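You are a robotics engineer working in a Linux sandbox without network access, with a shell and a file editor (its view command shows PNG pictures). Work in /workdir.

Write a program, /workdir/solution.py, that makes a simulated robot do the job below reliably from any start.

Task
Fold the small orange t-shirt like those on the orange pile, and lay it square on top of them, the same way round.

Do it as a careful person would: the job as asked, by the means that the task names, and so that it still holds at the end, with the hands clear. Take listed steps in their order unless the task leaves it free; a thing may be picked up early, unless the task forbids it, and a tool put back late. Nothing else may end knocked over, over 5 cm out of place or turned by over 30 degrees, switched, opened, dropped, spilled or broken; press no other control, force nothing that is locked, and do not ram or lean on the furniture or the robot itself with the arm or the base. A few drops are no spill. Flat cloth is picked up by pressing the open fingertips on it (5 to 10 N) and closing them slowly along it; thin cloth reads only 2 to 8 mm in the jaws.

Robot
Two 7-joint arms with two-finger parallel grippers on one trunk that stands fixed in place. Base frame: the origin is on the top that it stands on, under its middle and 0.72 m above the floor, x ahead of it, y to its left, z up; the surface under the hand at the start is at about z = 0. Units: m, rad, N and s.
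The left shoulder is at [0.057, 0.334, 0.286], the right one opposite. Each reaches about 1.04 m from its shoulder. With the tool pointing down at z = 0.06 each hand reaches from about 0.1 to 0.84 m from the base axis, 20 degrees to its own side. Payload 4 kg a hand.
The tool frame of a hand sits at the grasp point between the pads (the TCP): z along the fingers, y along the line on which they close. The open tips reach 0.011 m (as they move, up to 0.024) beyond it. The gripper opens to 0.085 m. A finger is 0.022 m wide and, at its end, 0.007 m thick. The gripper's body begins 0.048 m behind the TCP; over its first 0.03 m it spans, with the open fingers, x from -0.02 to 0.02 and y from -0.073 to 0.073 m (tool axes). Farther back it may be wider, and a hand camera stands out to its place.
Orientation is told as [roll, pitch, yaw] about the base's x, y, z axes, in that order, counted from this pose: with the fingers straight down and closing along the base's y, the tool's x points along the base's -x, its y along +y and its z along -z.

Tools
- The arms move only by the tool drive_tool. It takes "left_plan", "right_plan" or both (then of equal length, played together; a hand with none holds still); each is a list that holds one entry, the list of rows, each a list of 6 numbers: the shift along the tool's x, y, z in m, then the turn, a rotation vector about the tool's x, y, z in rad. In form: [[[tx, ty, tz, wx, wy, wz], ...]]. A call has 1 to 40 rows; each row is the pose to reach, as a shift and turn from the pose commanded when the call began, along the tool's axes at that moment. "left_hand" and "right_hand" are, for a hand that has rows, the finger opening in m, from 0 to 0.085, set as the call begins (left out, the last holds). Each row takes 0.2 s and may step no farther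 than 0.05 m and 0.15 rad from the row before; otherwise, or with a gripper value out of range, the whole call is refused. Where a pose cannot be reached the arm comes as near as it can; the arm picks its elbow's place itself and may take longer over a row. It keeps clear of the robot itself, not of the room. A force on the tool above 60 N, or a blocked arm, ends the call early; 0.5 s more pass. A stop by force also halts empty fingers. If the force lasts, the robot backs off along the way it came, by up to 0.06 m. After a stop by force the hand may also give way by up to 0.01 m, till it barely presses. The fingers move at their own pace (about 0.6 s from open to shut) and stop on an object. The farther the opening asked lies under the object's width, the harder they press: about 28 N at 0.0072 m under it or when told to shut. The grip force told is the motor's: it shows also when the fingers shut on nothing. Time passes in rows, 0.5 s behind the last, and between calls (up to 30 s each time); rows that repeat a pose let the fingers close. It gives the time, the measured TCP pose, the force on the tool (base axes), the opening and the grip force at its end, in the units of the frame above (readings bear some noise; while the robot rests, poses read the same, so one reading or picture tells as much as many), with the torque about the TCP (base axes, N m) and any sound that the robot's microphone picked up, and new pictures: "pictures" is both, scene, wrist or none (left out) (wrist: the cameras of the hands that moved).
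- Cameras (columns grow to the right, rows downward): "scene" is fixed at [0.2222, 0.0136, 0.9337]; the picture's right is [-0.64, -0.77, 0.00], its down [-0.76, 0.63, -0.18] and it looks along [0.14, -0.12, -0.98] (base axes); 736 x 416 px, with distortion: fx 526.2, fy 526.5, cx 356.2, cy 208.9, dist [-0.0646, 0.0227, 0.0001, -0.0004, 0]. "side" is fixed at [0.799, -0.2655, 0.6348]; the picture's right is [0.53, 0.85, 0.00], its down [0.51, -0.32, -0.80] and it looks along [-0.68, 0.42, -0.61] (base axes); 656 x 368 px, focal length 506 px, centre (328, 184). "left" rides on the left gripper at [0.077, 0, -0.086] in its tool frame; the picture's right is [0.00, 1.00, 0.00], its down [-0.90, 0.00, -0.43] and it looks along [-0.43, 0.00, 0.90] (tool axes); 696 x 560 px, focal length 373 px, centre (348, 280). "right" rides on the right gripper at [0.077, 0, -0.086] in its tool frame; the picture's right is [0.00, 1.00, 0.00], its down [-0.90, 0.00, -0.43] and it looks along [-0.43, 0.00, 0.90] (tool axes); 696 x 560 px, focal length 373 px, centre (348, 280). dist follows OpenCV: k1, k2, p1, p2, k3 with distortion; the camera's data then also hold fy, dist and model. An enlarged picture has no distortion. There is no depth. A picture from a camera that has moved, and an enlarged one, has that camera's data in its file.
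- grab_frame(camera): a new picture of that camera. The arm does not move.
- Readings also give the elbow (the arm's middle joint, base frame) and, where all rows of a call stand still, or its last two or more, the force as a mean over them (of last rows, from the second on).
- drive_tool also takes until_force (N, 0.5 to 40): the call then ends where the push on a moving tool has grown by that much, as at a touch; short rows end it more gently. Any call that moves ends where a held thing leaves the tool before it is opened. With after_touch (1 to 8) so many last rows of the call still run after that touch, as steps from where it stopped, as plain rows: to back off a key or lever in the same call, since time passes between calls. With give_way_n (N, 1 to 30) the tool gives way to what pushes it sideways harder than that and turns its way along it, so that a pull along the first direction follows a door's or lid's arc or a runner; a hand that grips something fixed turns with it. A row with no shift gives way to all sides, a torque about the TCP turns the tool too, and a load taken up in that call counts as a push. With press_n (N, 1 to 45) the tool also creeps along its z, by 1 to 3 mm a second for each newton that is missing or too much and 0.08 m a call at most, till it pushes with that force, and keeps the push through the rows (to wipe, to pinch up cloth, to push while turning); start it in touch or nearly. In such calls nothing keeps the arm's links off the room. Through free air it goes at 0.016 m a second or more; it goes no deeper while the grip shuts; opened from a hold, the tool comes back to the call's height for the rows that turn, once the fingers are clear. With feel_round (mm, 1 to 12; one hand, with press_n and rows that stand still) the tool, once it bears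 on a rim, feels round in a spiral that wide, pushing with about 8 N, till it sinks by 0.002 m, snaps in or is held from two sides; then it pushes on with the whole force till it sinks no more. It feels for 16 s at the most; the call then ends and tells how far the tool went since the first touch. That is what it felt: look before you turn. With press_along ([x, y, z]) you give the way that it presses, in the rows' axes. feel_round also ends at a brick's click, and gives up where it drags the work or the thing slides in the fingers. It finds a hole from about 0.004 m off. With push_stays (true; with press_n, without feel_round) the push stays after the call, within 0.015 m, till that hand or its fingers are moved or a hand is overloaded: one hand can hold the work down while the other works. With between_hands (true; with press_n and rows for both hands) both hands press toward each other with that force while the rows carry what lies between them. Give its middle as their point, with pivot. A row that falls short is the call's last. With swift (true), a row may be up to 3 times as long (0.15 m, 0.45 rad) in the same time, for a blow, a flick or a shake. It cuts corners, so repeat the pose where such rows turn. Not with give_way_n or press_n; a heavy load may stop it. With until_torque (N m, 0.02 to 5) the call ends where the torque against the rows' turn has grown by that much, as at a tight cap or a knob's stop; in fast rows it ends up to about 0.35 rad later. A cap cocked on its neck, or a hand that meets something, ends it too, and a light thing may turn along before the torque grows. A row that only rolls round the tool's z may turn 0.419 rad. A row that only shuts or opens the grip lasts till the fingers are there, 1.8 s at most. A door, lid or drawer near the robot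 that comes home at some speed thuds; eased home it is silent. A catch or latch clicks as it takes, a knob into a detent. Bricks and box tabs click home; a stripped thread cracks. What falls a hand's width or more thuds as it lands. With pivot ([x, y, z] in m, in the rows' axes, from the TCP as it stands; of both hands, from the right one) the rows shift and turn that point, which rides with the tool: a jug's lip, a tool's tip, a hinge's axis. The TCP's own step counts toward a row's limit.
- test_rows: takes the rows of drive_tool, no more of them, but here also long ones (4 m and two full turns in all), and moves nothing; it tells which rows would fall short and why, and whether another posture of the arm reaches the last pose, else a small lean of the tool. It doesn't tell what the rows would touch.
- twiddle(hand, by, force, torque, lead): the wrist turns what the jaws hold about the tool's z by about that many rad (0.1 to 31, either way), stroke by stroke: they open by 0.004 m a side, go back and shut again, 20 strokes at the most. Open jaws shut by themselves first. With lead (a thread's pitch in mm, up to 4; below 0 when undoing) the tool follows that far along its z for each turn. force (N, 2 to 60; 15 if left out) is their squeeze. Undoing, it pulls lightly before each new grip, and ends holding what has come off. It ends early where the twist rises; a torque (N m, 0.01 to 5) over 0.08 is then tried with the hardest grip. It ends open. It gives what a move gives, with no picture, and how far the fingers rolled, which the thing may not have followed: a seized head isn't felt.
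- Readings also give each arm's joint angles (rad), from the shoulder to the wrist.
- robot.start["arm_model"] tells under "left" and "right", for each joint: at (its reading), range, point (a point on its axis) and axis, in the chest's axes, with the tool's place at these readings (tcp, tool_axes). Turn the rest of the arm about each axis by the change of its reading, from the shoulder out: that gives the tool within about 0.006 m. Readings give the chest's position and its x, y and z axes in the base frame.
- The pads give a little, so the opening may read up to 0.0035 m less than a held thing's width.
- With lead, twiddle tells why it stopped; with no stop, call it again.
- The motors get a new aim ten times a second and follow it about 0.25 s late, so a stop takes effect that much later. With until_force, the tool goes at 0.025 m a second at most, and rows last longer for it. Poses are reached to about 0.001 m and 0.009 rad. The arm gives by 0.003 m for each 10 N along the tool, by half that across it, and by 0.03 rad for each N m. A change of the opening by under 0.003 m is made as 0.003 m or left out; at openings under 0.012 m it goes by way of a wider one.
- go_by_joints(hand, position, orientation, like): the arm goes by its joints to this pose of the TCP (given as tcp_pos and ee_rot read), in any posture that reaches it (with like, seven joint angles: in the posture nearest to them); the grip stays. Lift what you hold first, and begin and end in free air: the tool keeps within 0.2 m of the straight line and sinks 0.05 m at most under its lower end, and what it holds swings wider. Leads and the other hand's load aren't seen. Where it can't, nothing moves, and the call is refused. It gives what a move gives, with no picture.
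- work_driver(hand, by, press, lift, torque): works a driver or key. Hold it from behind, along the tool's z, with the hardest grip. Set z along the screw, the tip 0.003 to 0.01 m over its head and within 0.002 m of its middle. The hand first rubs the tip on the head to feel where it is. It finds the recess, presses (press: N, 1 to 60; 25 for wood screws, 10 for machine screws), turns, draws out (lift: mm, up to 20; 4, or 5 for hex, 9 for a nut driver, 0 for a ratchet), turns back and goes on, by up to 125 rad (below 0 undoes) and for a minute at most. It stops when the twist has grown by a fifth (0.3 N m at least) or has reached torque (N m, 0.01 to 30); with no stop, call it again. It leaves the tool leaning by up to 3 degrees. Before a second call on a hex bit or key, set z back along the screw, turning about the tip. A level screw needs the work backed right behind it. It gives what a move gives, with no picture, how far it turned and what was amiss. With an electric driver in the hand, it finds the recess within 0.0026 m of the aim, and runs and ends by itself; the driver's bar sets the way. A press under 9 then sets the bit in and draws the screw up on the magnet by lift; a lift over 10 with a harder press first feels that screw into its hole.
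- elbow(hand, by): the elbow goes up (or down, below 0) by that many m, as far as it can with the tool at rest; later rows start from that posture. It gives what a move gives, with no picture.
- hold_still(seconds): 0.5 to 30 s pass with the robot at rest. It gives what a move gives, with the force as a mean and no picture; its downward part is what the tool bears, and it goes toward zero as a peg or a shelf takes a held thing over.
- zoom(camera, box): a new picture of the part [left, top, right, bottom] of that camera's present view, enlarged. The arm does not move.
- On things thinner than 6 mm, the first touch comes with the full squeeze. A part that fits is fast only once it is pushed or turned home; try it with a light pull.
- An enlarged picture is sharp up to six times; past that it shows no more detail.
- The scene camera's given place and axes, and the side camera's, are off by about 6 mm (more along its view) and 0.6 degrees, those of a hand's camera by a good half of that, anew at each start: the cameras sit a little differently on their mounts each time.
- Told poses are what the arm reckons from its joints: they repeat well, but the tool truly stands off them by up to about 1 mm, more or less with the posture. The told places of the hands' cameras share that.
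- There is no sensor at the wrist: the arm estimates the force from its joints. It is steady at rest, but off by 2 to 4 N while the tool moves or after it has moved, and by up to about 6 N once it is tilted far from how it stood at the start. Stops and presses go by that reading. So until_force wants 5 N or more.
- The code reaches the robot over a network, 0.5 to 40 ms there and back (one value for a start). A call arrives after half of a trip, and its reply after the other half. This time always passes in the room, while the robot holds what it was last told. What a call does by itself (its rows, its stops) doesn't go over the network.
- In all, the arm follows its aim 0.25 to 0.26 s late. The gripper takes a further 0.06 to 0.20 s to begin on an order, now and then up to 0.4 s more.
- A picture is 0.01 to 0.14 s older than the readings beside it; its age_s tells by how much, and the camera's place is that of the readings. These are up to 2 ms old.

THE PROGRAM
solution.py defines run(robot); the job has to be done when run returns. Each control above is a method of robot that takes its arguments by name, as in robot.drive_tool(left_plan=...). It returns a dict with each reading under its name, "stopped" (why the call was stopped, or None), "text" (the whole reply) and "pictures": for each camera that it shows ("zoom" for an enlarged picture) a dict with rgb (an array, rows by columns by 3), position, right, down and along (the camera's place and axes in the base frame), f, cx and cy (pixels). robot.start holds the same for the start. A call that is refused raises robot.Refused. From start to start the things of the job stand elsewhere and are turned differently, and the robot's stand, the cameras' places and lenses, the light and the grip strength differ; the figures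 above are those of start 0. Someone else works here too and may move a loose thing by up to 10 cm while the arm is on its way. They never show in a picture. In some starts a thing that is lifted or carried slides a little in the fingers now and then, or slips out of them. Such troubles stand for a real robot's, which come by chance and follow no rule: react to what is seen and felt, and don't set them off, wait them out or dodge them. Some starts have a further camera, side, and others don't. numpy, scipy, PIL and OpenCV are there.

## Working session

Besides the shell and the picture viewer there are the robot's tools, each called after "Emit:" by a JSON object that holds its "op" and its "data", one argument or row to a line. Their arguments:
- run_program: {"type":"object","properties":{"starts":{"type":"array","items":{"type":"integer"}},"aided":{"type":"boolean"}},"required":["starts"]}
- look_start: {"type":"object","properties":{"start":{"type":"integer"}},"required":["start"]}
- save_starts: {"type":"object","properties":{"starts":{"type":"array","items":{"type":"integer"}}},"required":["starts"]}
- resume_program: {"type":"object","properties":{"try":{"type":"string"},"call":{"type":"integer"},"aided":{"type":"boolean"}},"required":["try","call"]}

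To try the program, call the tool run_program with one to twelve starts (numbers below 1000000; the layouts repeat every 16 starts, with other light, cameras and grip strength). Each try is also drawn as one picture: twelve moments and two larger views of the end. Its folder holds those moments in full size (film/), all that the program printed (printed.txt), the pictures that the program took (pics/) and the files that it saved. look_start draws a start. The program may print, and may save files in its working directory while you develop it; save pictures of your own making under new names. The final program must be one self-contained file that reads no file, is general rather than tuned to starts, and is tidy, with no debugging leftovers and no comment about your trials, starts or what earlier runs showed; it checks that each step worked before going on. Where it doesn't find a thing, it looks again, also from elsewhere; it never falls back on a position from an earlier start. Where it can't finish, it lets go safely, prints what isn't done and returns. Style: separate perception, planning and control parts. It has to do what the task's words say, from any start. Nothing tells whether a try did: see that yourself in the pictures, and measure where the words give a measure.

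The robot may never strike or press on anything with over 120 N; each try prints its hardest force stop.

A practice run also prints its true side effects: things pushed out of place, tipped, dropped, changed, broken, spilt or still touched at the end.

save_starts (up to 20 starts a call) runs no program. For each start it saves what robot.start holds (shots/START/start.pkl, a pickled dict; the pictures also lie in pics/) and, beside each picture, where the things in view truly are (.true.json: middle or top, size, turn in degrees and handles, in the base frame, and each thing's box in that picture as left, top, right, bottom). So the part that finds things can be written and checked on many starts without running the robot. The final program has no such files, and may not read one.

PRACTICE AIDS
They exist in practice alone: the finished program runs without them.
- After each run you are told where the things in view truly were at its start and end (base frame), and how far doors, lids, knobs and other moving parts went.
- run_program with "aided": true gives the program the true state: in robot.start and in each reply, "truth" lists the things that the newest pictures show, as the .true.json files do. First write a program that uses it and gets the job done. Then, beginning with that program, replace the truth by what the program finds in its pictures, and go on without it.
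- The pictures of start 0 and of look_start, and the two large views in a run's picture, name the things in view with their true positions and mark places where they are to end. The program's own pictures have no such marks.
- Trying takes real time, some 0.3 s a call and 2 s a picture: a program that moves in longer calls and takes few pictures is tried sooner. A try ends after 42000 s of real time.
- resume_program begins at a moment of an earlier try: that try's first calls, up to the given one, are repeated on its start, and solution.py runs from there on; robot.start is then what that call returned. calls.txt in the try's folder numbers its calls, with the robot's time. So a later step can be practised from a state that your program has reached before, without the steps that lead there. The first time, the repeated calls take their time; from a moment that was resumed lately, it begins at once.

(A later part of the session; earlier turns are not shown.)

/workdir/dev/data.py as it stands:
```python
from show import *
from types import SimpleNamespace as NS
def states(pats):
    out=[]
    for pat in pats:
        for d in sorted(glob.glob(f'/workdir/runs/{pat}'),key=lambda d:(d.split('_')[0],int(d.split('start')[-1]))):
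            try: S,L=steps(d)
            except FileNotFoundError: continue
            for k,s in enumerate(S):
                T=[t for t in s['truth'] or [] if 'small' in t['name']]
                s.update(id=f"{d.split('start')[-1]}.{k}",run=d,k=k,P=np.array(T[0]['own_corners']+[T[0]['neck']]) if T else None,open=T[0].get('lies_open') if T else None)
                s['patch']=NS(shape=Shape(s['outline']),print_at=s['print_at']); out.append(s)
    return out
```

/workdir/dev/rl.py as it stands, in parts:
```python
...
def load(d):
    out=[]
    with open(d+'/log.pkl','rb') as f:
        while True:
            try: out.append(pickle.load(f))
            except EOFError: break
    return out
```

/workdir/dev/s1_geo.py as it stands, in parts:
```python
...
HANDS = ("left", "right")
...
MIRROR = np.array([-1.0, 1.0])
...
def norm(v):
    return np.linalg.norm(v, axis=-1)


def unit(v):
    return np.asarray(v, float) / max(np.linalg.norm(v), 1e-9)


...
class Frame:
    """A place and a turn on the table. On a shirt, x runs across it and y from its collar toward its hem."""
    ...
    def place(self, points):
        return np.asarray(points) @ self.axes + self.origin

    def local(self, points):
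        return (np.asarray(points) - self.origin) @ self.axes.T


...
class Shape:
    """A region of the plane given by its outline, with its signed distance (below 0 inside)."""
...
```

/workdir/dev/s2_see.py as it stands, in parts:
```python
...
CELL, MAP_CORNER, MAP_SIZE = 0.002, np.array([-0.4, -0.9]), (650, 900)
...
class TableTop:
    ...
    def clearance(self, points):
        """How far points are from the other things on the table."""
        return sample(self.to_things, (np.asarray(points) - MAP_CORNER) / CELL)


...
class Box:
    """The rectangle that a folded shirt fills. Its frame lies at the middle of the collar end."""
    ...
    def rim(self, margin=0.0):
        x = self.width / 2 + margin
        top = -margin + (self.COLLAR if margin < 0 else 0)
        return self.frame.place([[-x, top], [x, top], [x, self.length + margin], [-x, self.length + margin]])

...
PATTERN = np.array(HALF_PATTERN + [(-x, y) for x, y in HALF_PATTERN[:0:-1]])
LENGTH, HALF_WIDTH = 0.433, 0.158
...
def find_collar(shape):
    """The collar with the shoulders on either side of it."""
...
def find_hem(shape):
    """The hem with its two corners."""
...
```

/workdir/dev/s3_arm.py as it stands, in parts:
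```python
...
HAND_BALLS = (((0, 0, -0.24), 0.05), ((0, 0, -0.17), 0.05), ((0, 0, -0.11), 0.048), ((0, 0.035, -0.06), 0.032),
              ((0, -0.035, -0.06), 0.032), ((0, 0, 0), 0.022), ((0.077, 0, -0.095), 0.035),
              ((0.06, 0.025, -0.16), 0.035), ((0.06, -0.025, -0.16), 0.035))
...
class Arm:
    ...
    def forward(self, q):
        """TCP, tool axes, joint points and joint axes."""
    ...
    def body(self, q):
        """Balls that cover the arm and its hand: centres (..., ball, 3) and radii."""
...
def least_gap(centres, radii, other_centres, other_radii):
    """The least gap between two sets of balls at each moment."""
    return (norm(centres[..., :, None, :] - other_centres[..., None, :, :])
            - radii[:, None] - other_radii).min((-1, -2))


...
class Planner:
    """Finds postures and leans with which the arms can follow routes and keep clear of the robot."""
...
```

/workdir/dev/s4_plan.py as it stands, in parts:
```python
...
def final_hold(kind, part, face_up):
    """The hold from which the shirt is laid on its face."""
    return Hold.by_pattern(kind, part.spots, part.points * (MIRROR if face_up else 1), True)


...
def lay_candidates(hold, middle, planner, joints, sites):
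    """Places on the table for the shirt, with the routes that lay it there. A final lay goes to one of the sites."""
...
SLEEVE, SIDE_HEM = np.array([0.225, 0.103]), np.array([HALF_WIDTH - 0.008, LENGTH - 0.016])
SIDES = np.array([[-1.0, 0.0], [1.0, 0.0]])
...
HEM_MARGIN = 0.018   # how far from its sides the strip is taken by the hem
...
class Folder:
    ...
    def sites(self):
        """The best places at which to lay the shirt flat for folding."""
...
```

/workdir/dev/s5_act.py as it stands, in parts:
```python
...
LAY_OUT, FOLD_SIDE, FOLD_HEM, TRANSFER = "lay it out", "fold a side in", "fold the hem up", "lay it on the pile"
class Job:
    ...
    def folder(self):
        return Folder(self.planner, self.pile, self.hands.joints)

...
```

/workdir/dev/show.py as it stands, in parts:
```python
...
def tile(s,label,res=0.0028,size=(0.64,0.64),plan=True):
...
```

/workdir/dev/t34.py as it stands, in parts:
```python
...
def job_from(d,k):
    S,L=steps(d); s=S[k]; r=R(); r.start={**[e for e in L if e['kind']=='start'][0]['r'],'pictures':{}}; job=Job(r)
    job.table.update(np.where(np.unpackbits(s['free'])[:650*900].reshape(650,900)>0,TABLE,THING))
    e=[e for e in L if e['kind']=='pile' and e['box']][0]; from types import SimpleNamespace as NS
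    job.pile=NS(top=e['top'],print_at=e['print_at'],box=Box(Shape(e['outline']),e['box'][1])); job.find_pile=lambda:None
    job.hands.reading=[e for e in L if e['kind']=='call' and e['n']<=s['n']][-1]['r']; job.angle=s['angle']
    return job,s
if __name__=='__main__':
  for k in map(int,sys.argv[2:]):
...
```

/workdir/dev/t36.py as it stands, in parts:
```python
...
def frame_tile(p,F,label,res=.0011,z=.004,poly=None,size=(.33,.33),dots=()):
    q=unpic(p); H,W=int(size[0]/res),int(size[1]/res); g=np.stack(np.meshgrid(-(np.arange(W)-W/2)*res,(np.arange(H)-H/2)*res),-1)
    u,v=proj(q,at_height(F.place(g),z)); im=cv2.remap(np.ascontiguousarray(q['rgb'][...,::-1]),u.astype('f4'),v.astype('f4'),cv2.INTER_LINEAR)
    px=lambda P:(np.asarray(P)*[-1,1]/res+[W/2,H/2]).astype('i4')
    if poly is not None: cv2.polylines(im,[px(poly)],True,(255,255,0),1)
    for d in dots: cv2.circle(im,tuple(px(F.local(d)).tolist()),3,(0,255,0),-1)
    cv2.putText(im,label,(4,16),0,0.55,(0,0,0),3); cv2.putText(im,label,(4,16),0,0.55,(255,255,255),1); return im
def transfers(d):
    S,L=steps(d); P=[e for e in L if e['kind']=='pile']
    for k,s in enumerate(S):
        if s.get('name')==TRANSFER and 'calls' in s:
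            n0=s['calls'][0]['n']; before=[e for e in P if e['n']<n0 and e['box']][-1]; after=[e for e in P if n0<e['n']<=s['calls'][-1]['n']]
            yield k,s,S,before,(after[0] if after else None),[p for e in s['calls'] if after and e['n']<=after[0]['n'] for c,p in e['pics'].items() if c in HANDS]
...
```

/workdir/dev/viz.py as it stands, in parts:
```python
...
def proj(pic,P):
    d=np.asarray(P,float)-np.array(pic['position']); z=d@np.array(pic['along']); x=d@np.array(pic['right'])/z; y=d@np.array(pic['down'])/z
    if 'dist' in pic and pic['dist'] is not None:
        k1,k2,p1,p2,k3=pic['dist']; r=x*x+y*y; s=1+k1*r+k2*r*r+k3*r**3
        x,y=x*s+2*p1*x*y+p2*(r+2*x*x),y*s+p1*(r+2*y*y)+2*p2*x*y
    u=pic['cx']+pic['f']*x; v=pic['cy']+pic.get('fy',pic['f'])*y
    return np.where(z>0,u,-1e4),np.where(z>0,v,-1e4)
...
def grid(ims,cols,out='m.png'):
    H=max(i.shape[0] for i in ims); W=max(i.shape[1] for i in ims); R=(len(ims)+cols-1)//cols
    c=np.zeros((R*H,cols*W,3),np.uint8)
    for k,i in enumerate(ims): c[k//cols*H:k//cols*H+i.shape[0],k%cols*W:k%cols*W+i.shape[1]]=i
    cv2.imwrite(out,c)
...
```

View /workdir/m.png

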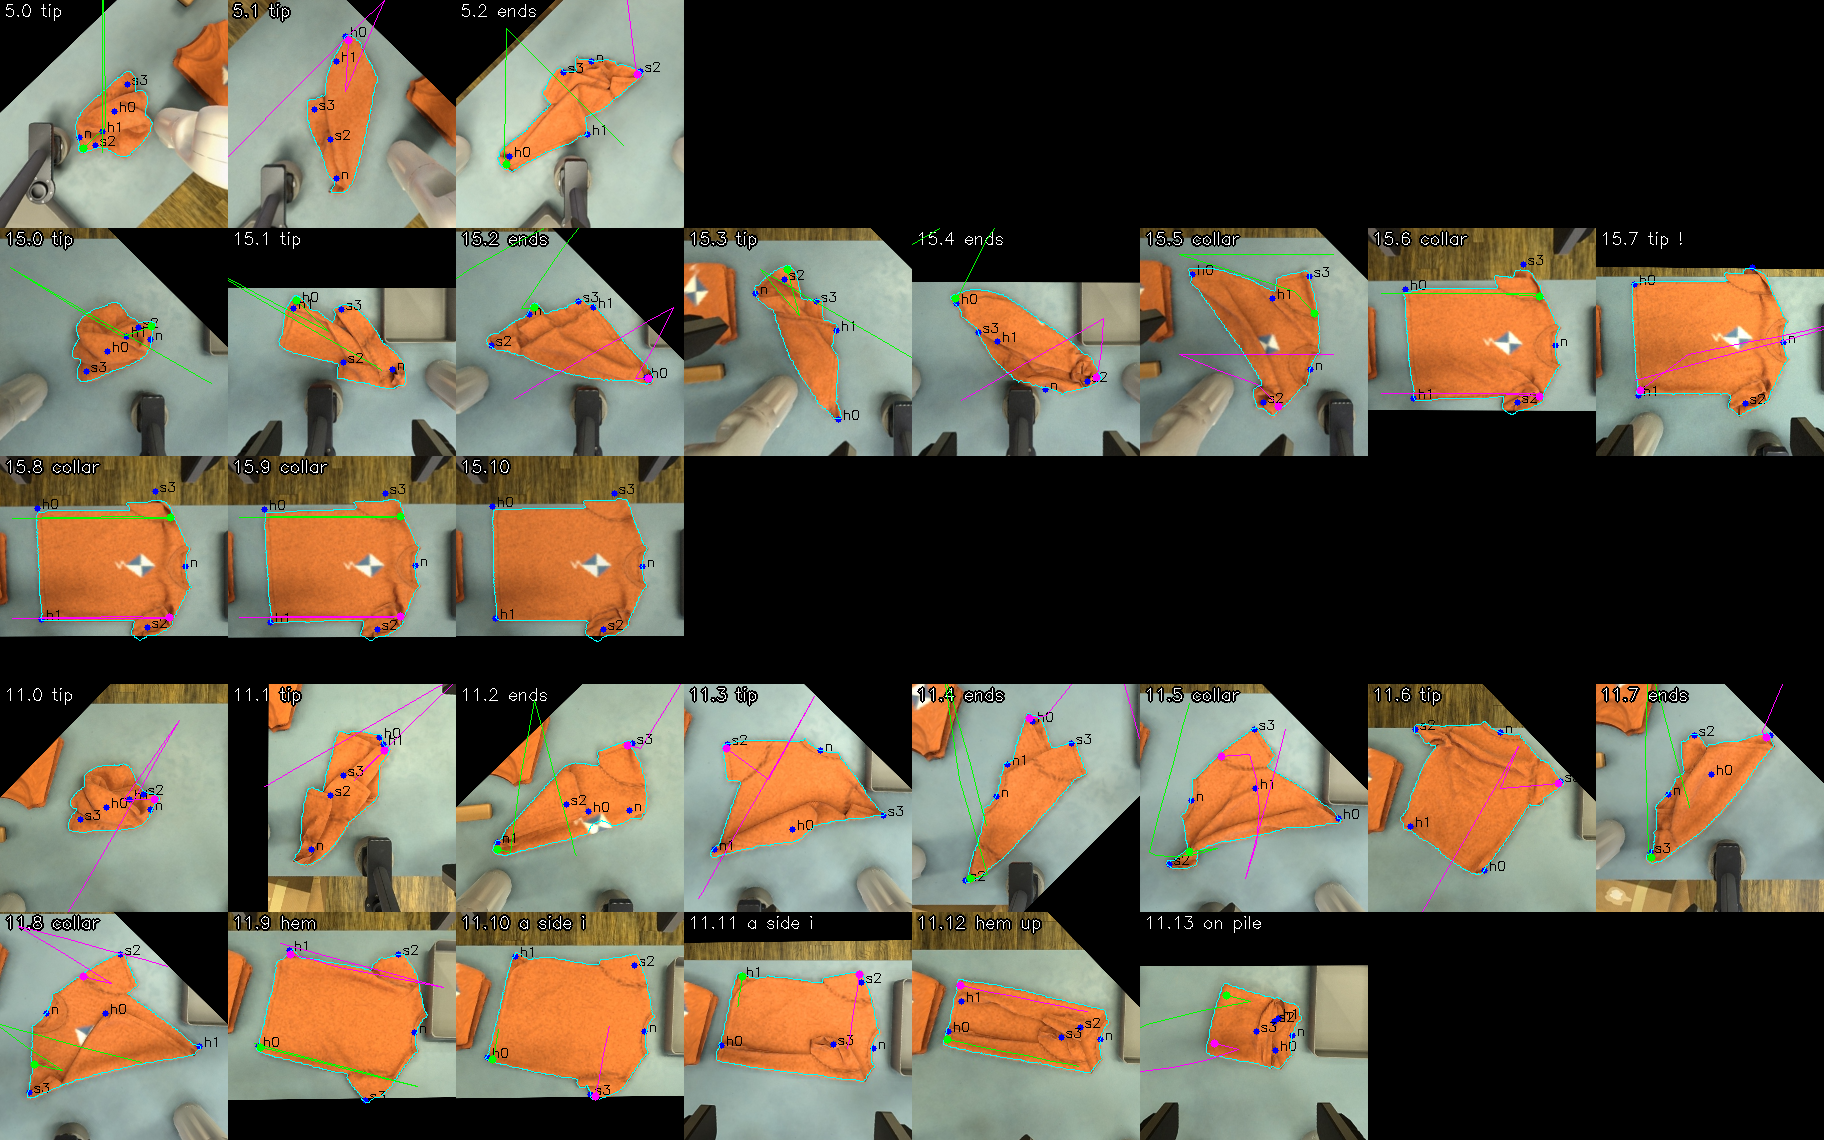

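```bash
cd /workdir/dev; export OMP_NUM_THREADS=1 OPENBLAS_NUM_THREADS=1; cat > t42.py <<'E'
from t34 import *
def mapim(job,s,extra=()):
    im=np.repeat((job.table.to_rim>0)[...,None]*np.uint8(160),3,2); px=lambda p:((np.asarray(p)[...,:2]-MAP_CORNER)/CELL)[...,::-1].astype('i4')
    cv2.polylines(im,[px(s['outline'])],True,(0,120,255),2); cv2.polylines(im,[px(job.pile.box.rim())],True,(0,0,255),2)
    for g in np.arange(-.8,.9,.2): cv2.line(im,*map(tuple,px([[g,-.9],[g,.9]]).tolist()),(0,90,0)); cv2.line(im,*map(tuple,px([[-.4,g],[.9,g]]).tolist()),(0,90,0))
    for c,r in zip(*job.planner.fixed):
        if c[2]<.1: cv2.circle(im,tuple(px(c).tolist()),int(r/CELL),(255,0,0),1)
    for P,col in extra: cv2.polylines(im,[px(P)],False,col,2)
    return np.ascontiguousarray(im[::-1,::-1][150:560,80:760])
if __name__=='__main__':
    job,s=job_from('../runs/013_start15',6); sh=Shape(s['outline']); sites=job.folder.sites()
    print([(round(x.cost,1),np.degrees(x.frame.angle).round(),x.frame.origin.round(2)) for x in sites])
    for kind,part in (('collar',find_collar(sh)),('hem',find_hem(sh))):
        print(kind,round(part.score,2),part.spots.round(2).tolist())
        C=sorted(lay_candidates(final_hold(kind,part,True),sh.middle,job.planner,job.hands.joints,sites),key=lambda c:c.cost)
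        for c in C[:3]: print('  cand %.1f'%c.cost,{h:r[-1].tip[:2].round(2).tolist() for h,r in c.routes.items()}); why(job.planner,c.routes,job.hands.joints)
    a=mapim(job,s,[(x.frame.place(PATTERN),(0,255,0)) for x in sites[:2]])
    job,s=job_from('../runs/013_start11',4); print('clear',job.table.clearance(np.array([[.284,-.354]])),s['cost'],s['routes']['right'][-1].round(2))
    b=mapim(job,s,[(r[:,:2],(255,0,255)) for r in s['routes'].values()])
    e=[e for e in s['calls'] if e['n']==57][0]; c=cv2.imdecode(e['pics']['right']['jpg'],1)
    grid([a,b,c],3,'/workdir/m.png')
E
python t42.py
```

```text
[]
collar 0.92 [[0.15, -0.01], [0.43, -0.01]]
hem 0.92 [[0.15, 0.33], [0.43, 0.36]]
clear [0.054] 6.758889603799944 [ 0.28 -0.35  0.01  1.83 -0.12  0.12]
```

View /workdir/m.png

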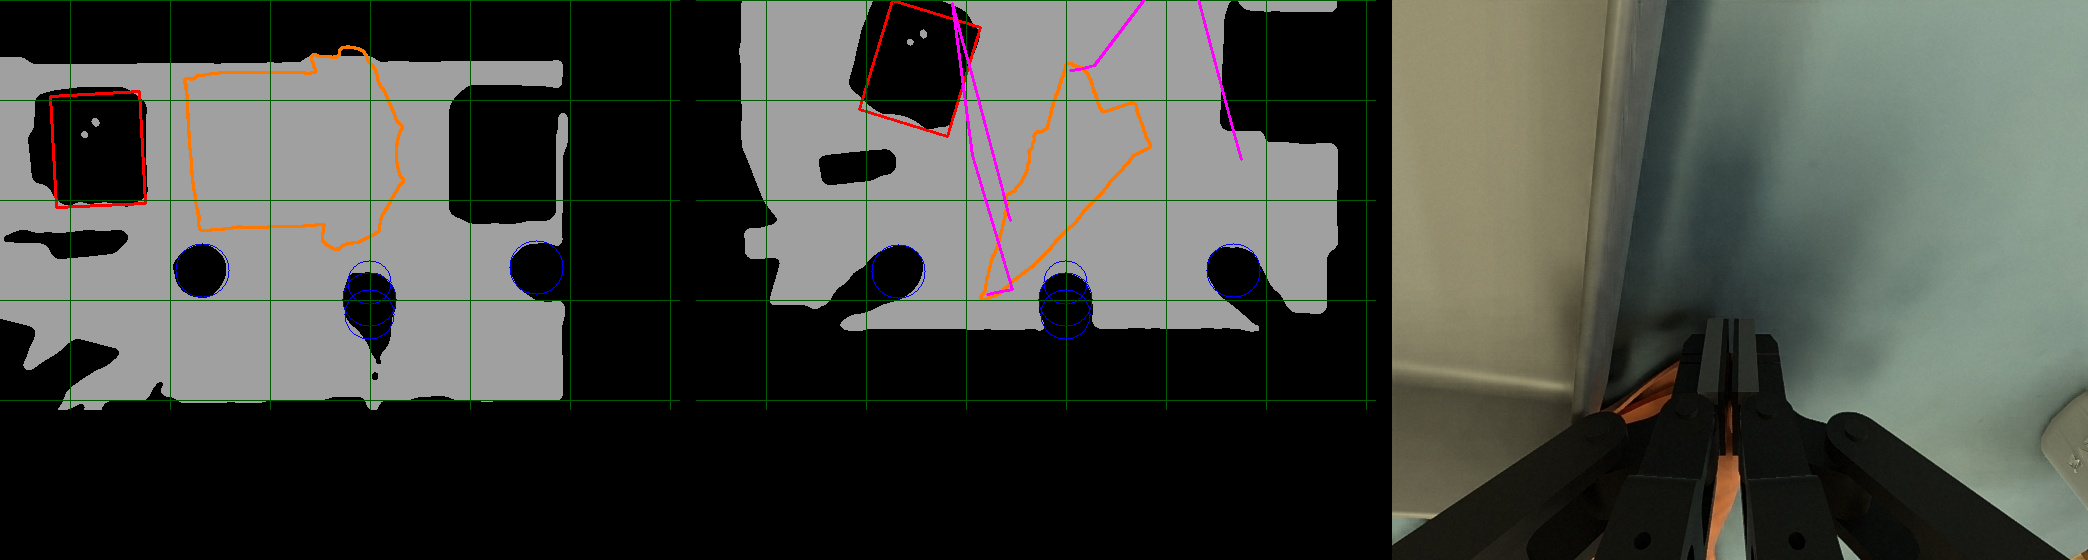

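```bash
cd /workdir/dev; export OMP_NUM_THREADS=1 OPENBLAS_NUM_THREADS=1; cat > t43.py <<'E'
from t42 import *
job,s=job_from(sys.argv[1],int(sys.argv[2])); F=job.folder; job.planner.limit=float(sys.argv[3]); n=[0]
def cost(frame):
    self=F
    steps=[partial(self.side, frame, np.array([SLEEVE, SIDE_HEM]) * side, self.crease) for side in (1, MIRROR)]
    steps += [partial(self.hem, frame, SIDES * (self.crease - HEM_MARGIN) + [0, LENGTH])]+[partial(self.transfer, frame, self.length, SIDES * (self.crease - m) + [0, self.length]) for m in (.04,.02)]
    n[0]+=1
    if n[0]<14: print(np.degrees(frame.angle).round(),frame.origin.round(2),[p and round(p.cost,1) for p in (st() for st in steps)],flush=True)
    if n[0]==1:
        best=job.planner.best; job.planner.best=lambda c,j:[why(job.planner,x.routes,j) for x in c] and None; steps[3](); job.planner.best=best
    return np.inf
F.cost=cost; F.sites()
E
python t43.py ../runs/013_start15 6 30 > /tmp/a.txt & python t43.py ../runs/013_start5 2 30 > /tmp/b.txt; wait; cat /tmp/a.txt /tmp/b.txt
```

```text
195.0 [0.18 0.32] [np.float64(5.6), np.float64(0.6), np.float64(1.1), np.float64(13.2), np.float64(13.2)]
    left 8 ['1.0+0.0+0.0 q7:0.02@1/51', '0.0+0.0+0.0 q4:0.30@9/51']
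    right 0 ['73.5+9.8+0.0 q4:0.02@43/51', '134.5+49.2+0.0 q4:0.02@49/51']
    left 6 ['1.4+1.1+0.0 q6:0.02@29/53', '310.9+2.4+0.0 q7:0.02@21/53']
    right 12 ['0.0+4.1+0.0 q7:0.28@33/53', '0.0+0.2+0.0 q6:0.37@14/53']
    pair 14.7 gap -0.015@16 lean [[0.4, 0.3, 0.7, 0.6, 0.7, 0.5], [0.1, 0.1, 0.0, 0.0, 0.0, 0.0]]
195.0 [0.2  0.36] [np.float64(4.6), np.float64(0.6), np.float64(8.2), np.float64(12.2), np.float64(9.1)]
210.0 [0.14 0.32] [np.float64(5.2), np.float64(10.2), np.float64(2.9), np.float64(14.1), np.float64(13.2)]
345.0 [ 0.2  -0.04] [np.float64(0.2), np.float64(11.5), None, np.float64(11.9), np.float64(12.0)]
120.0 [0.44 0.26] [np.float64(3.7), np.float64(2.8), np.float64(12.3), np.float64(7.2), np.float64(5.6)]
180.0 [0.24 0.32] [np.float64(8.7), np.float64(11.1), np.float64(0.9), np.float64(10.0), np.float64(5.4)]
135.0 [0.38 0.36] [np.float64(12.6), np.float64(5.7), np.float64(11.9), None, np.float64(12.8)]
30.0 [ 0.32 -0.1 ] [np.float64(1.7), np.float64(11.1), np.float64(6.0), np.float64(4.0), np.float64(2.1)]
75.0 [0.34 0.16] [None, np.float64(3.0), None, None, None]
195.0 [0.14 0.32] [np.float64(8.9), np.float64(0.7), np.float64(0.8), np.float64(21.4), np.float64(22.0)]
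285.0 [-0.12 -0.04] [None, None, np.float64(24.7), None, None]
255.0 [-0.12  0.36] [np.float64(9.5), None, None, None, None]
255.0 [-0.12  0.32] [np.float64(6.8), None, None, None, None]
240.0 [0.1  0.02] [np.float64(5.0), np.float64(0.3), np.float64(2.3), None, None]
    left 0 ['0.0+40.8+0.0 q4:0.53@9/45', '288.3+59.6+0.0 q7:0.02@25/45']
    right 12 ['1.5+0.0+0.0 q7:0.02@12/45', '0.6+0.5+0.0 q4:0.09@9/45']
    left 6 ['0.0+0.9+0.0 q7:0.26@60/82', '674.8+26.6+0.0 q6:0.02@40/82']
    right 10 ['0.8+6.5+0.0 q4:0.12@70/82', '0.5+3.8+0.0 q4:0.11@70/82']
    pair 47.7 gap -0.051@2 lean [[0.1, 0.2, 0.2, 0.2, 0.2, 0.3, 0.4, 0.5], [0.5, 0.2, 0.2, 0.2, 0.6, 0.7, 0.9, 0.8]]
345.0 [ 0.18 -0.32] [np.float64(0.6), np.float64(6.0), np.float64(1.3), np.float64(12.0), np.float64(7.2)]
255.0 [ 0.1  -0.08] [None, np.float64(6.1), np.float64(9.2), None, None]
330.0 [ 0.12 -0.3 ] [np.float64(0.6), np.float64(11.1), np.float64(3.1), np.float64(11.6), np.float64(7.0)]
225.0 [0.14 0.04] [np.float64(2.5), np.float64(5.5), np.float64(2.3), np.float64(27.4), None]
0.0 [ 0.24 -0.3 ] [np.float64(15.7), np.float64(9.6), np.float64(1.9), np.float64(10.3), np.float64(6.7)]
255.0 [ 0.08 -0.04] [None, None, np.float64(2.8), None, None]
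345.0 [ 0.16 -0.28] [np.float64(3.7), np.float64(8.4), np.float64(2.9), np.float64(11.0), np.float64(7.3)]
270.0 [ 0.06 -0.12] [None, np.float64(15.8), np.float64(3.8), None, None]
255.0 [ 0.14 -0.1 ] [np.float64(29.6), None, np.float64(0.8), None, None]
240.0 [ 0.08 -0.02] [None, np.float64(0.2), np.float64(1.8), None, None]
240.0 [0.14 0.  ] [None, np.float64(5.0), np.float64(2.6), None, None]
165.0 [0.3  0.16] [np.float64(10.0), np.float64(2.6), np.float64(6.9), np.float64(25.6), np.float64(19.2)]
```

```bash
cd /workdir/dev; export OMP_NUM_THREADS=1 OPENBLAS_NUM_THREADS=1; cat > t44.py <<'E'
from t36 import *
ims=[]
for n,c in ((7,184),(3,112),(13,119),(6,121)):
    L=load(f'../runs/013_start{n}'); P=Planner(L[0]['r'],None); e=[e for e in L if e['kind']=='call' and e['n']==c][0]; r=e['r']
    for cam in ('scene','side'):
        if cam not in e['pics']: continue
        p=e['pics'][cam]; im=cv2.resize(cv2.imdecode(p['jpg'],1),None,fx=2,fy=2,interpolation=cv2.INTER_CUBIC)
        for h in HANDS:
            C,R=P.arms[h].body(np.array(r[h+'_joint angles'])); u,v=proj(p,C); z=(C-p['position'])@np.array(p['along'])
            for k in range(6,len(R)): cv2.circle(im,(int(2*u[k]),int(2*v[k])),int(2*p['f']*R[k]/z[k]),(0,255,0) if k<14 else (255,0,255),1)
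        u,v=proj(p,((np.array(r['left_tcp_pos'])+r['right_tcp_pos'])/2+[0,0,.08])[None]); u,v=int(2*u[0]),int(2*v[0])
        ims.append(cv2.copyMakeBorder(im,600,600,600,600,0)[v+600-230:v+600+230,u+600-320:u+600+320])
grid(ims,3,'/workdir/m.png')
for d in sorted(glob.glob('../runs/01[23]*')):
    L=load(d); P=Planner(L[0]['r'],None)
    g=[least_gap(*P.arms['left'].body(np.array(e['r']['left_joint angles'])),*P.arms['right'].body(np.array(e['r']['right_joint angles']))) for e in L if e['kind']=='call']
    print(d[-10:],round(min(g),3),end='; ')
E
python t44.py
```

```text
012_start0 0.023; 012_start1 0.028; 12_start10 0.023; 12_start11 0.024; 12_start12 0.031; 12_start15 0.028; 012_start2 0.014; 012_start3 0.018; 012_start4 0.021; 012_start5 0.036; 012_start6 0.028; 012_start7 0.022; 013_start0 0.026; 013_start1 0.021; 13_start10 0.023; 13_start11 0.022; 13_start13 0.012; 13_start15 0.016; 013_start2 0.032; 013_start3 0.015; 013_start4 0.016; 013_start5 0.049; 013_start6 0.03; 013_start7 0.023; 
```

View /workdir/m.png

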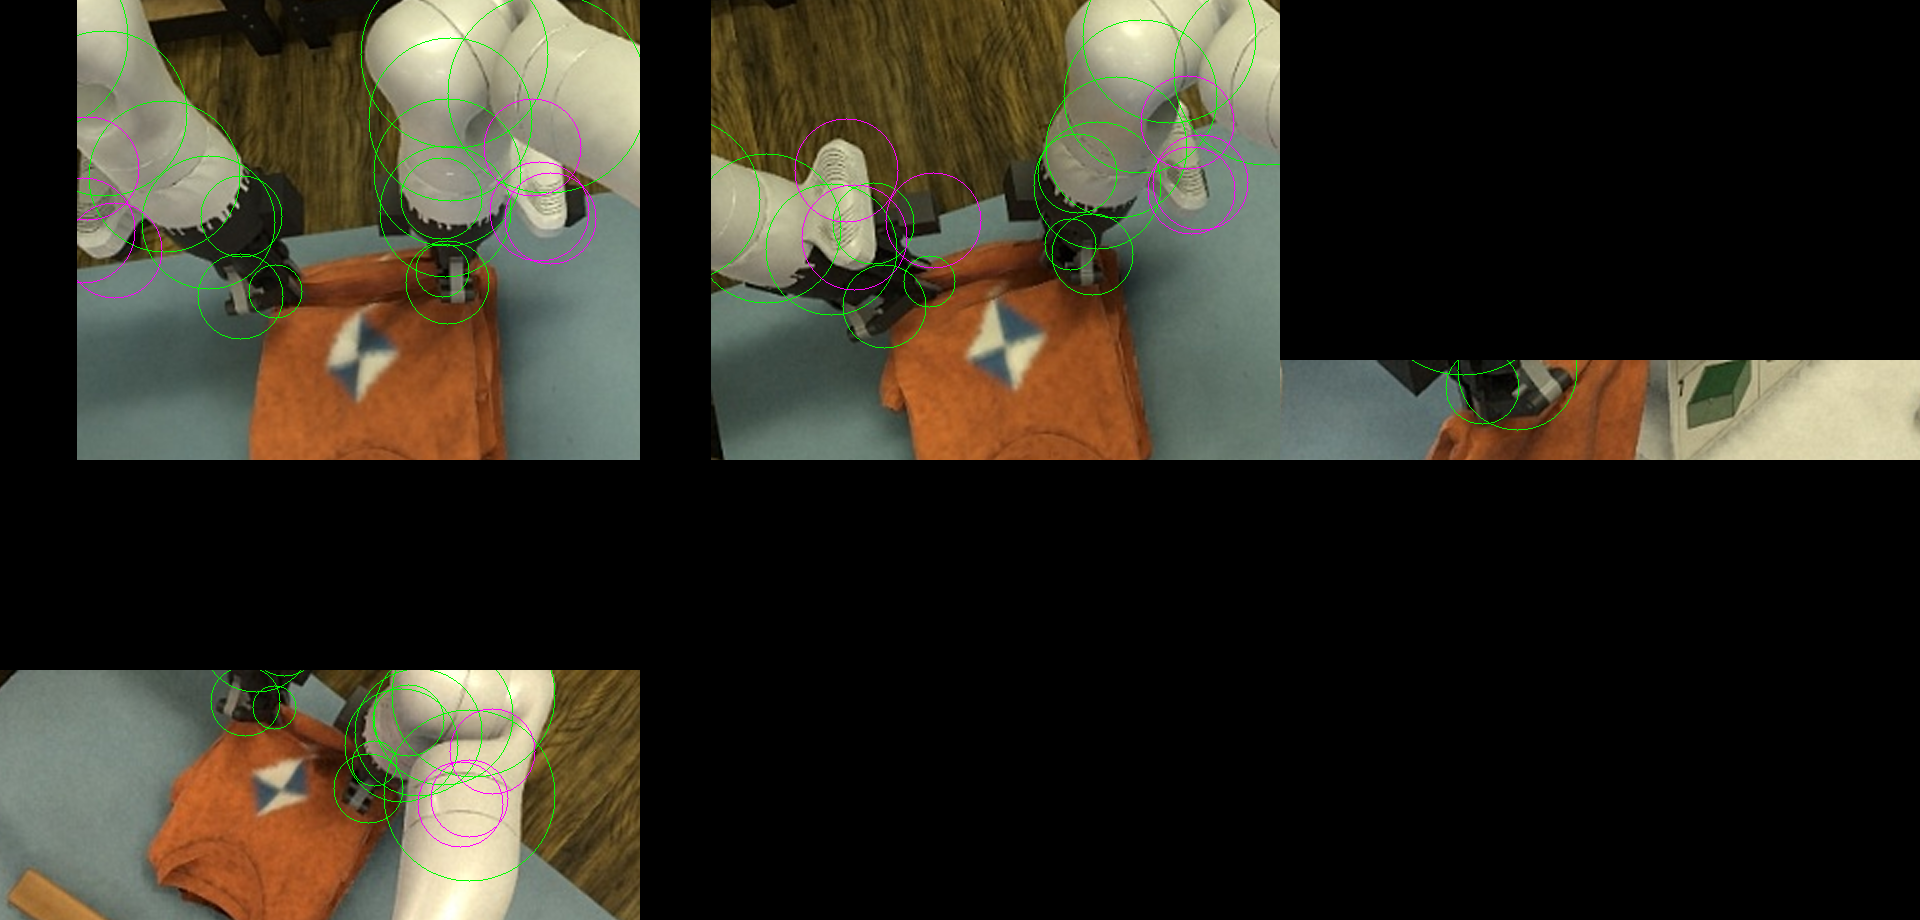

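```bash
cd /workdir/dev; export OMP_NUM_THREADS=1 OPENBLAS_NUM_THREADS=1; cat > t45.py <<'E'
from t36 import *
found=[]
for d in sorted(glob.glob('../runs/013*')):
    L=load(d); P=Planner(L[0]['r'],None)
    for e in L:
        if e['kind']!='call': continue
        for cam,p in e['pics'].items():
            for h in HANDS:
                if cam==h: continue
                t,R=(x[0] for x in P.arms[h].forward(np.array(e['r'][h+'_joint angles'])[None])[:2]); c=t+R@[0,0,-.08]; v=c-p['position']; u,w=proj(p,c[None]); H,W=(560,696) if cam in HANDS else (368,656)
                if 90<u[0]<W-90 and 90<w[0]<H-90: found.append((abs(unit(v)@R[:,1])-0.3*norm(v),d,cam,h,p,t,R))
found.sort(key=lambda f:-f[0]); ims=[]
for sc,d,cam,h,p,t,R in found[:8]:
    res=.0008; g=np.stack(np.meshgrid(np.arange(-.14,.14,res),np.arange(-.24,.04,res)),-1); u,v=proj(p,t+g[...,:1]*R[:,0]+g[...,1:]*R[:,2])
    im=cv2.remap(cv2.imdecode(p['jpg'],1),u.astype('f4'),v.astype('f4'),cv2.INTER_CUBIC); im=cv2.convertScaleAbs(im,alpha=1.5,beta=10)
    for (x,y,z),r in HAND_BALLS: cv2.circle(im,(int((x+.14)/res),int((z+.24)/res)),int(r/res),(0,255,0),1)
    for x in np.arange(-.1,.11,.05): cv2.line(im,(int((x+.14)/res),335),(int((x+.14)/res),350),(255,0,255),1)
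    cv2.putText(im,f'{d[-2:]} {cam} {h} {sc:.2f}',(3,15),0,.5,(0,255,255),1); ims.append(im)
grid(ims,4,'/workdir/m.png')
E
python t45.py
```

```text
(no output)
```

View /workdir/m.png

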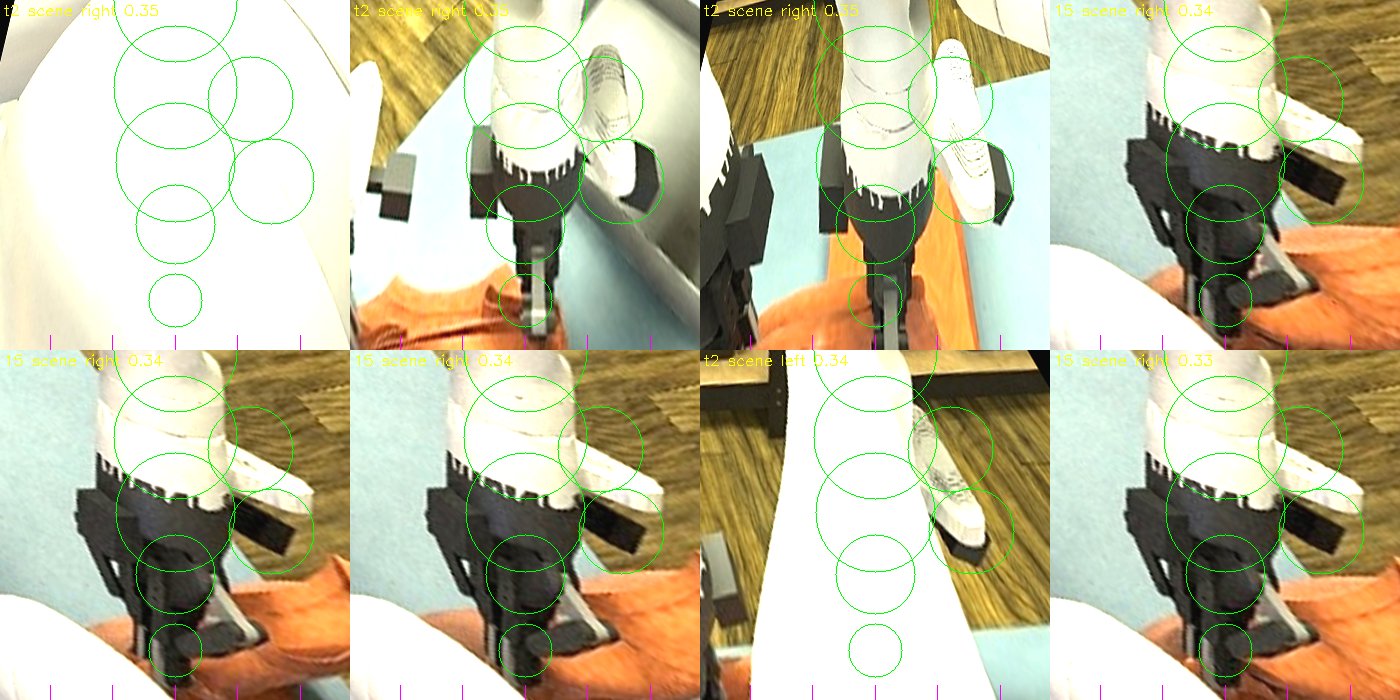

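```bash
cd /workdir/dev; export OMP_NUM_THREADS=1 OPENBLAS_NUM_THREADS=1; cat > t46.py <<'E'
from t37 import *
mm=lambda v:np.round(1000*np.asarray(v)).astype(int).tolist()
sm=lambda T:[t for t in T if 'small' in t['name']][0]
for n in sys.argv[2:]:
    for k,s,S,before,after,pics in transfers(f'../runs/{sys.argv[1]}_start{n}'):
        if not after: continue
        out=[]
        for x in (S[k-1],s):
            b=Box(Shape(x['outline']),x['angle']); m=sm(x['truth']); out+=[mm([b.width,b.length]),mm(b.frame.local(np.array(m['own_corners'][:2]+[m['neck']])[:,:2]))]
        B=Frame(*before['box'][:2]); m=sm(after['truth'])
        print(n,'strip',*out[:2],'packet',*out[2:],'pile',mm(B.local(np.array(m['own_corners'][:2]+[m['neck']])[:,:2])*MIRROR),S[k-1]['grip'][:3])
E
python t46.py 013 0 1 3 7 10 11 13 2 6; cat > t47.py <<'E'
from t36 import *
ims=[]
for n in sys.argv[2:]:
    S,L=steps(f'../runs/{sys.argv[1]}_start{n}')
    for k,s in enumerate(S):
        if s.get('name')==FOLD_HEM and k+1<len(S):
            x=S[k+1]; b=Box(Shape(x['outline']),x['angle']); ims.append(frame_tile(x['pics'][-1],Frame(b.frame.place([0,.07]),b.frame.angle),f"{n} {s['grip'][:3]}",res=.0006,z=.02,size=(.2,.26),dots=[r[-1,:2] for r in s['routes'].values()]))
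            E=[e for e in s['calls'] if len(e['pics'])>2][0]; ims.append(cv2.resize(cv2.imdecode(E['pics']['left']['jpg'],1),(433,333)))
grid(ims,4,'/workdir/m.png')
E
python t47.py 013 0 1 3 7 10 11 13 6
```

```text
0 strip [194, 437] [[-47, 429], [38, 434], [0, 14]] packet [198, 226] [[-49, 29], [46, 23], [7, 9]] pile [[-104, 43], [60, 44], [5, -8]] (0.032, 0.008, 0.0)
1 strip [188, 431] [[-36, 430], [50, 425], [15, 9]] packet [195, 233] [[-36, 43], [45, 44], [14, 10]] pile [[-83, 64], [57, 58], [-2, 1]] (0.04, 0.013, 0.1)
3 strip [176, 435] [[-32, 423], [28, 415], [-5, 13]] packet [175, 232] [[-26, 64], [36, 57], [-5, 15]] pile [[-39, 97], [98, 92], [-6, -4]] (0.032, 0.008, 0.0)
7 strip [178, 434] [[-46, 430], [39, 428], [6, 18]] packet [189, 232] [[-39, 50], [32, 42], [0, 16]] pile [[-51, 46], [58, 41], [8, -9]] (0.032, 0.008, 0.0)
10 strip [180, 428] [[-59, 425], [24, 434], [-16, 11]] packet [185, 222] [[-53, 28], [43, 27], [-7, 9]] pile [[-85, 57], [61, 55], [13, -4]] (0.04, 0.013, 0.1)
11 strip [188, 437] [[-55, 434], [33, 417], [6, 14]] packet [192, 238] [[-46, 47], [42, 61], [6, 10]] pile [[-85, 87], [81, 102], [7, -2]] (0.032, 0.008, 0.0)
13 strip [184, 438] [[-57, 433], [41, 426], [2, 15]] packet [193, 237] [[-61, 45], [41, 62], [6, 14]] pile [[-110, 94], [62, 100], [23, -5]] (0.032, 0.008, 0.1)
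2 strip [192, 436] [[-31, 429], [46, 428], [2, 15]] packet [200, 223] [[-30, 20], [42, 30], [1, 9]] pile [[-88, 37], [58, 37], [-4, -9]] (0.032, 0.008, 0.0)
6 strip [177, 433] [[-41, 429], [34, 429], [10, 10]] packet [186, 227] [[-36, 40], [36, 43], [1, 10]] pile [[-62, 73], [62, 70], [7, 6]] (0.032, 0.008, 0.0)
```

View /workdir/m.png

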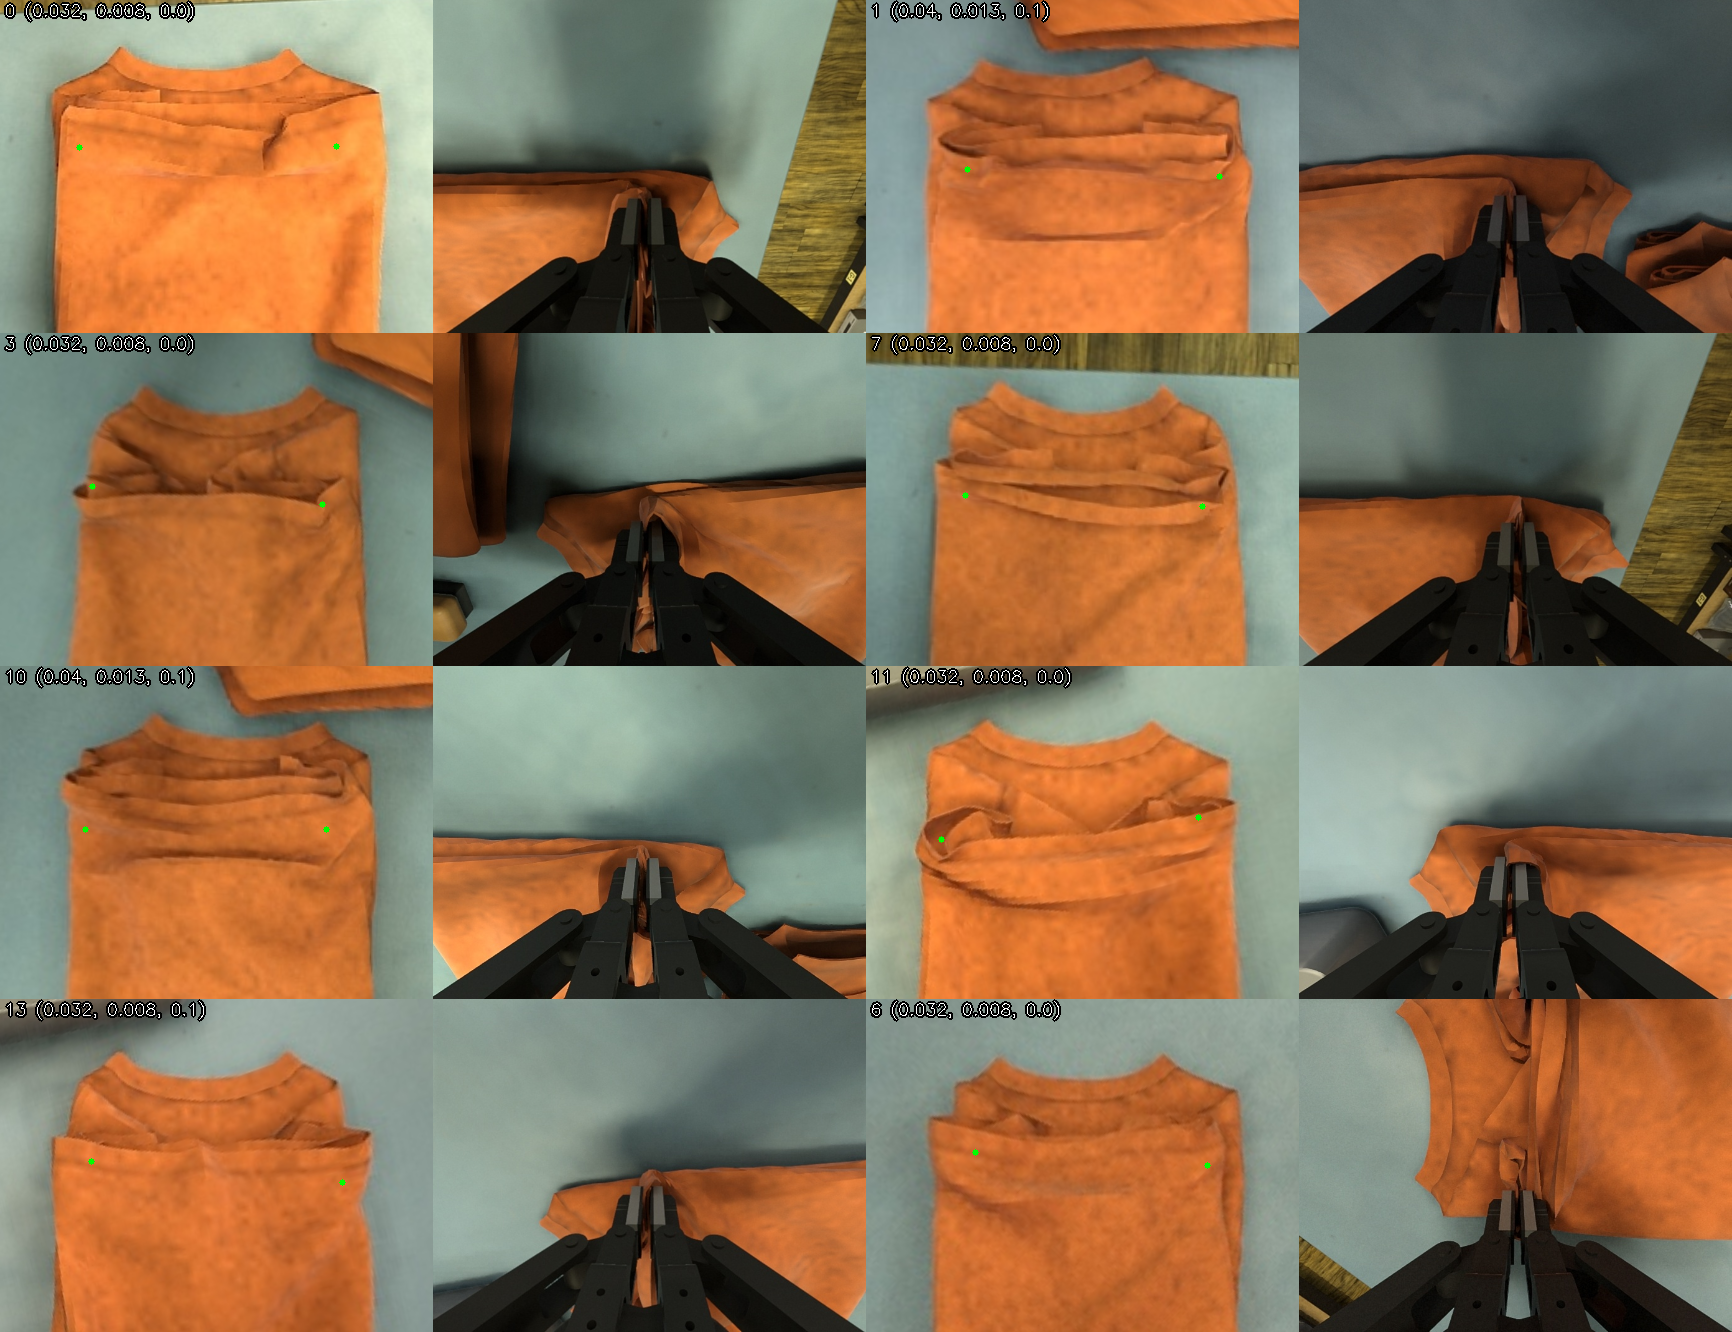

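```bash
cd /workdir/dev; export OMP_NUM_THREADS=1 OPENBLAS_NUM_THREADS=1; cat > t48.py <<'E'
"""t48.py pattern: the lay-out steps with detector scores"""
from data import *
ims=[]
for s in states(sys.argv[1].split(',')):
    if s.get('name')==LAY_OUT and s['k']>=int(sys.argv[2]):
        sh=s['patch'].shape; c,h=find_collar(sh),find_hem(sh)
        im=tile(s,f"{s['id']} {s['short']}{' !' if 'setback' in s else ''}",res=.0029); t=f"a{sh.area*1000:.0f} c{c.score:.2f} h{h.score:.2f}"
        cv2.putText(im,t,(4,212),0,0.5,(0,0,0),3); cv2.putText(im,t,(4,212),0,0.5,(255,255,255),1); ims.append(im)
grid(ims,9,'/workdir/m.png')
E
python t48.py '013*' 2
```

```text
(no output)
```

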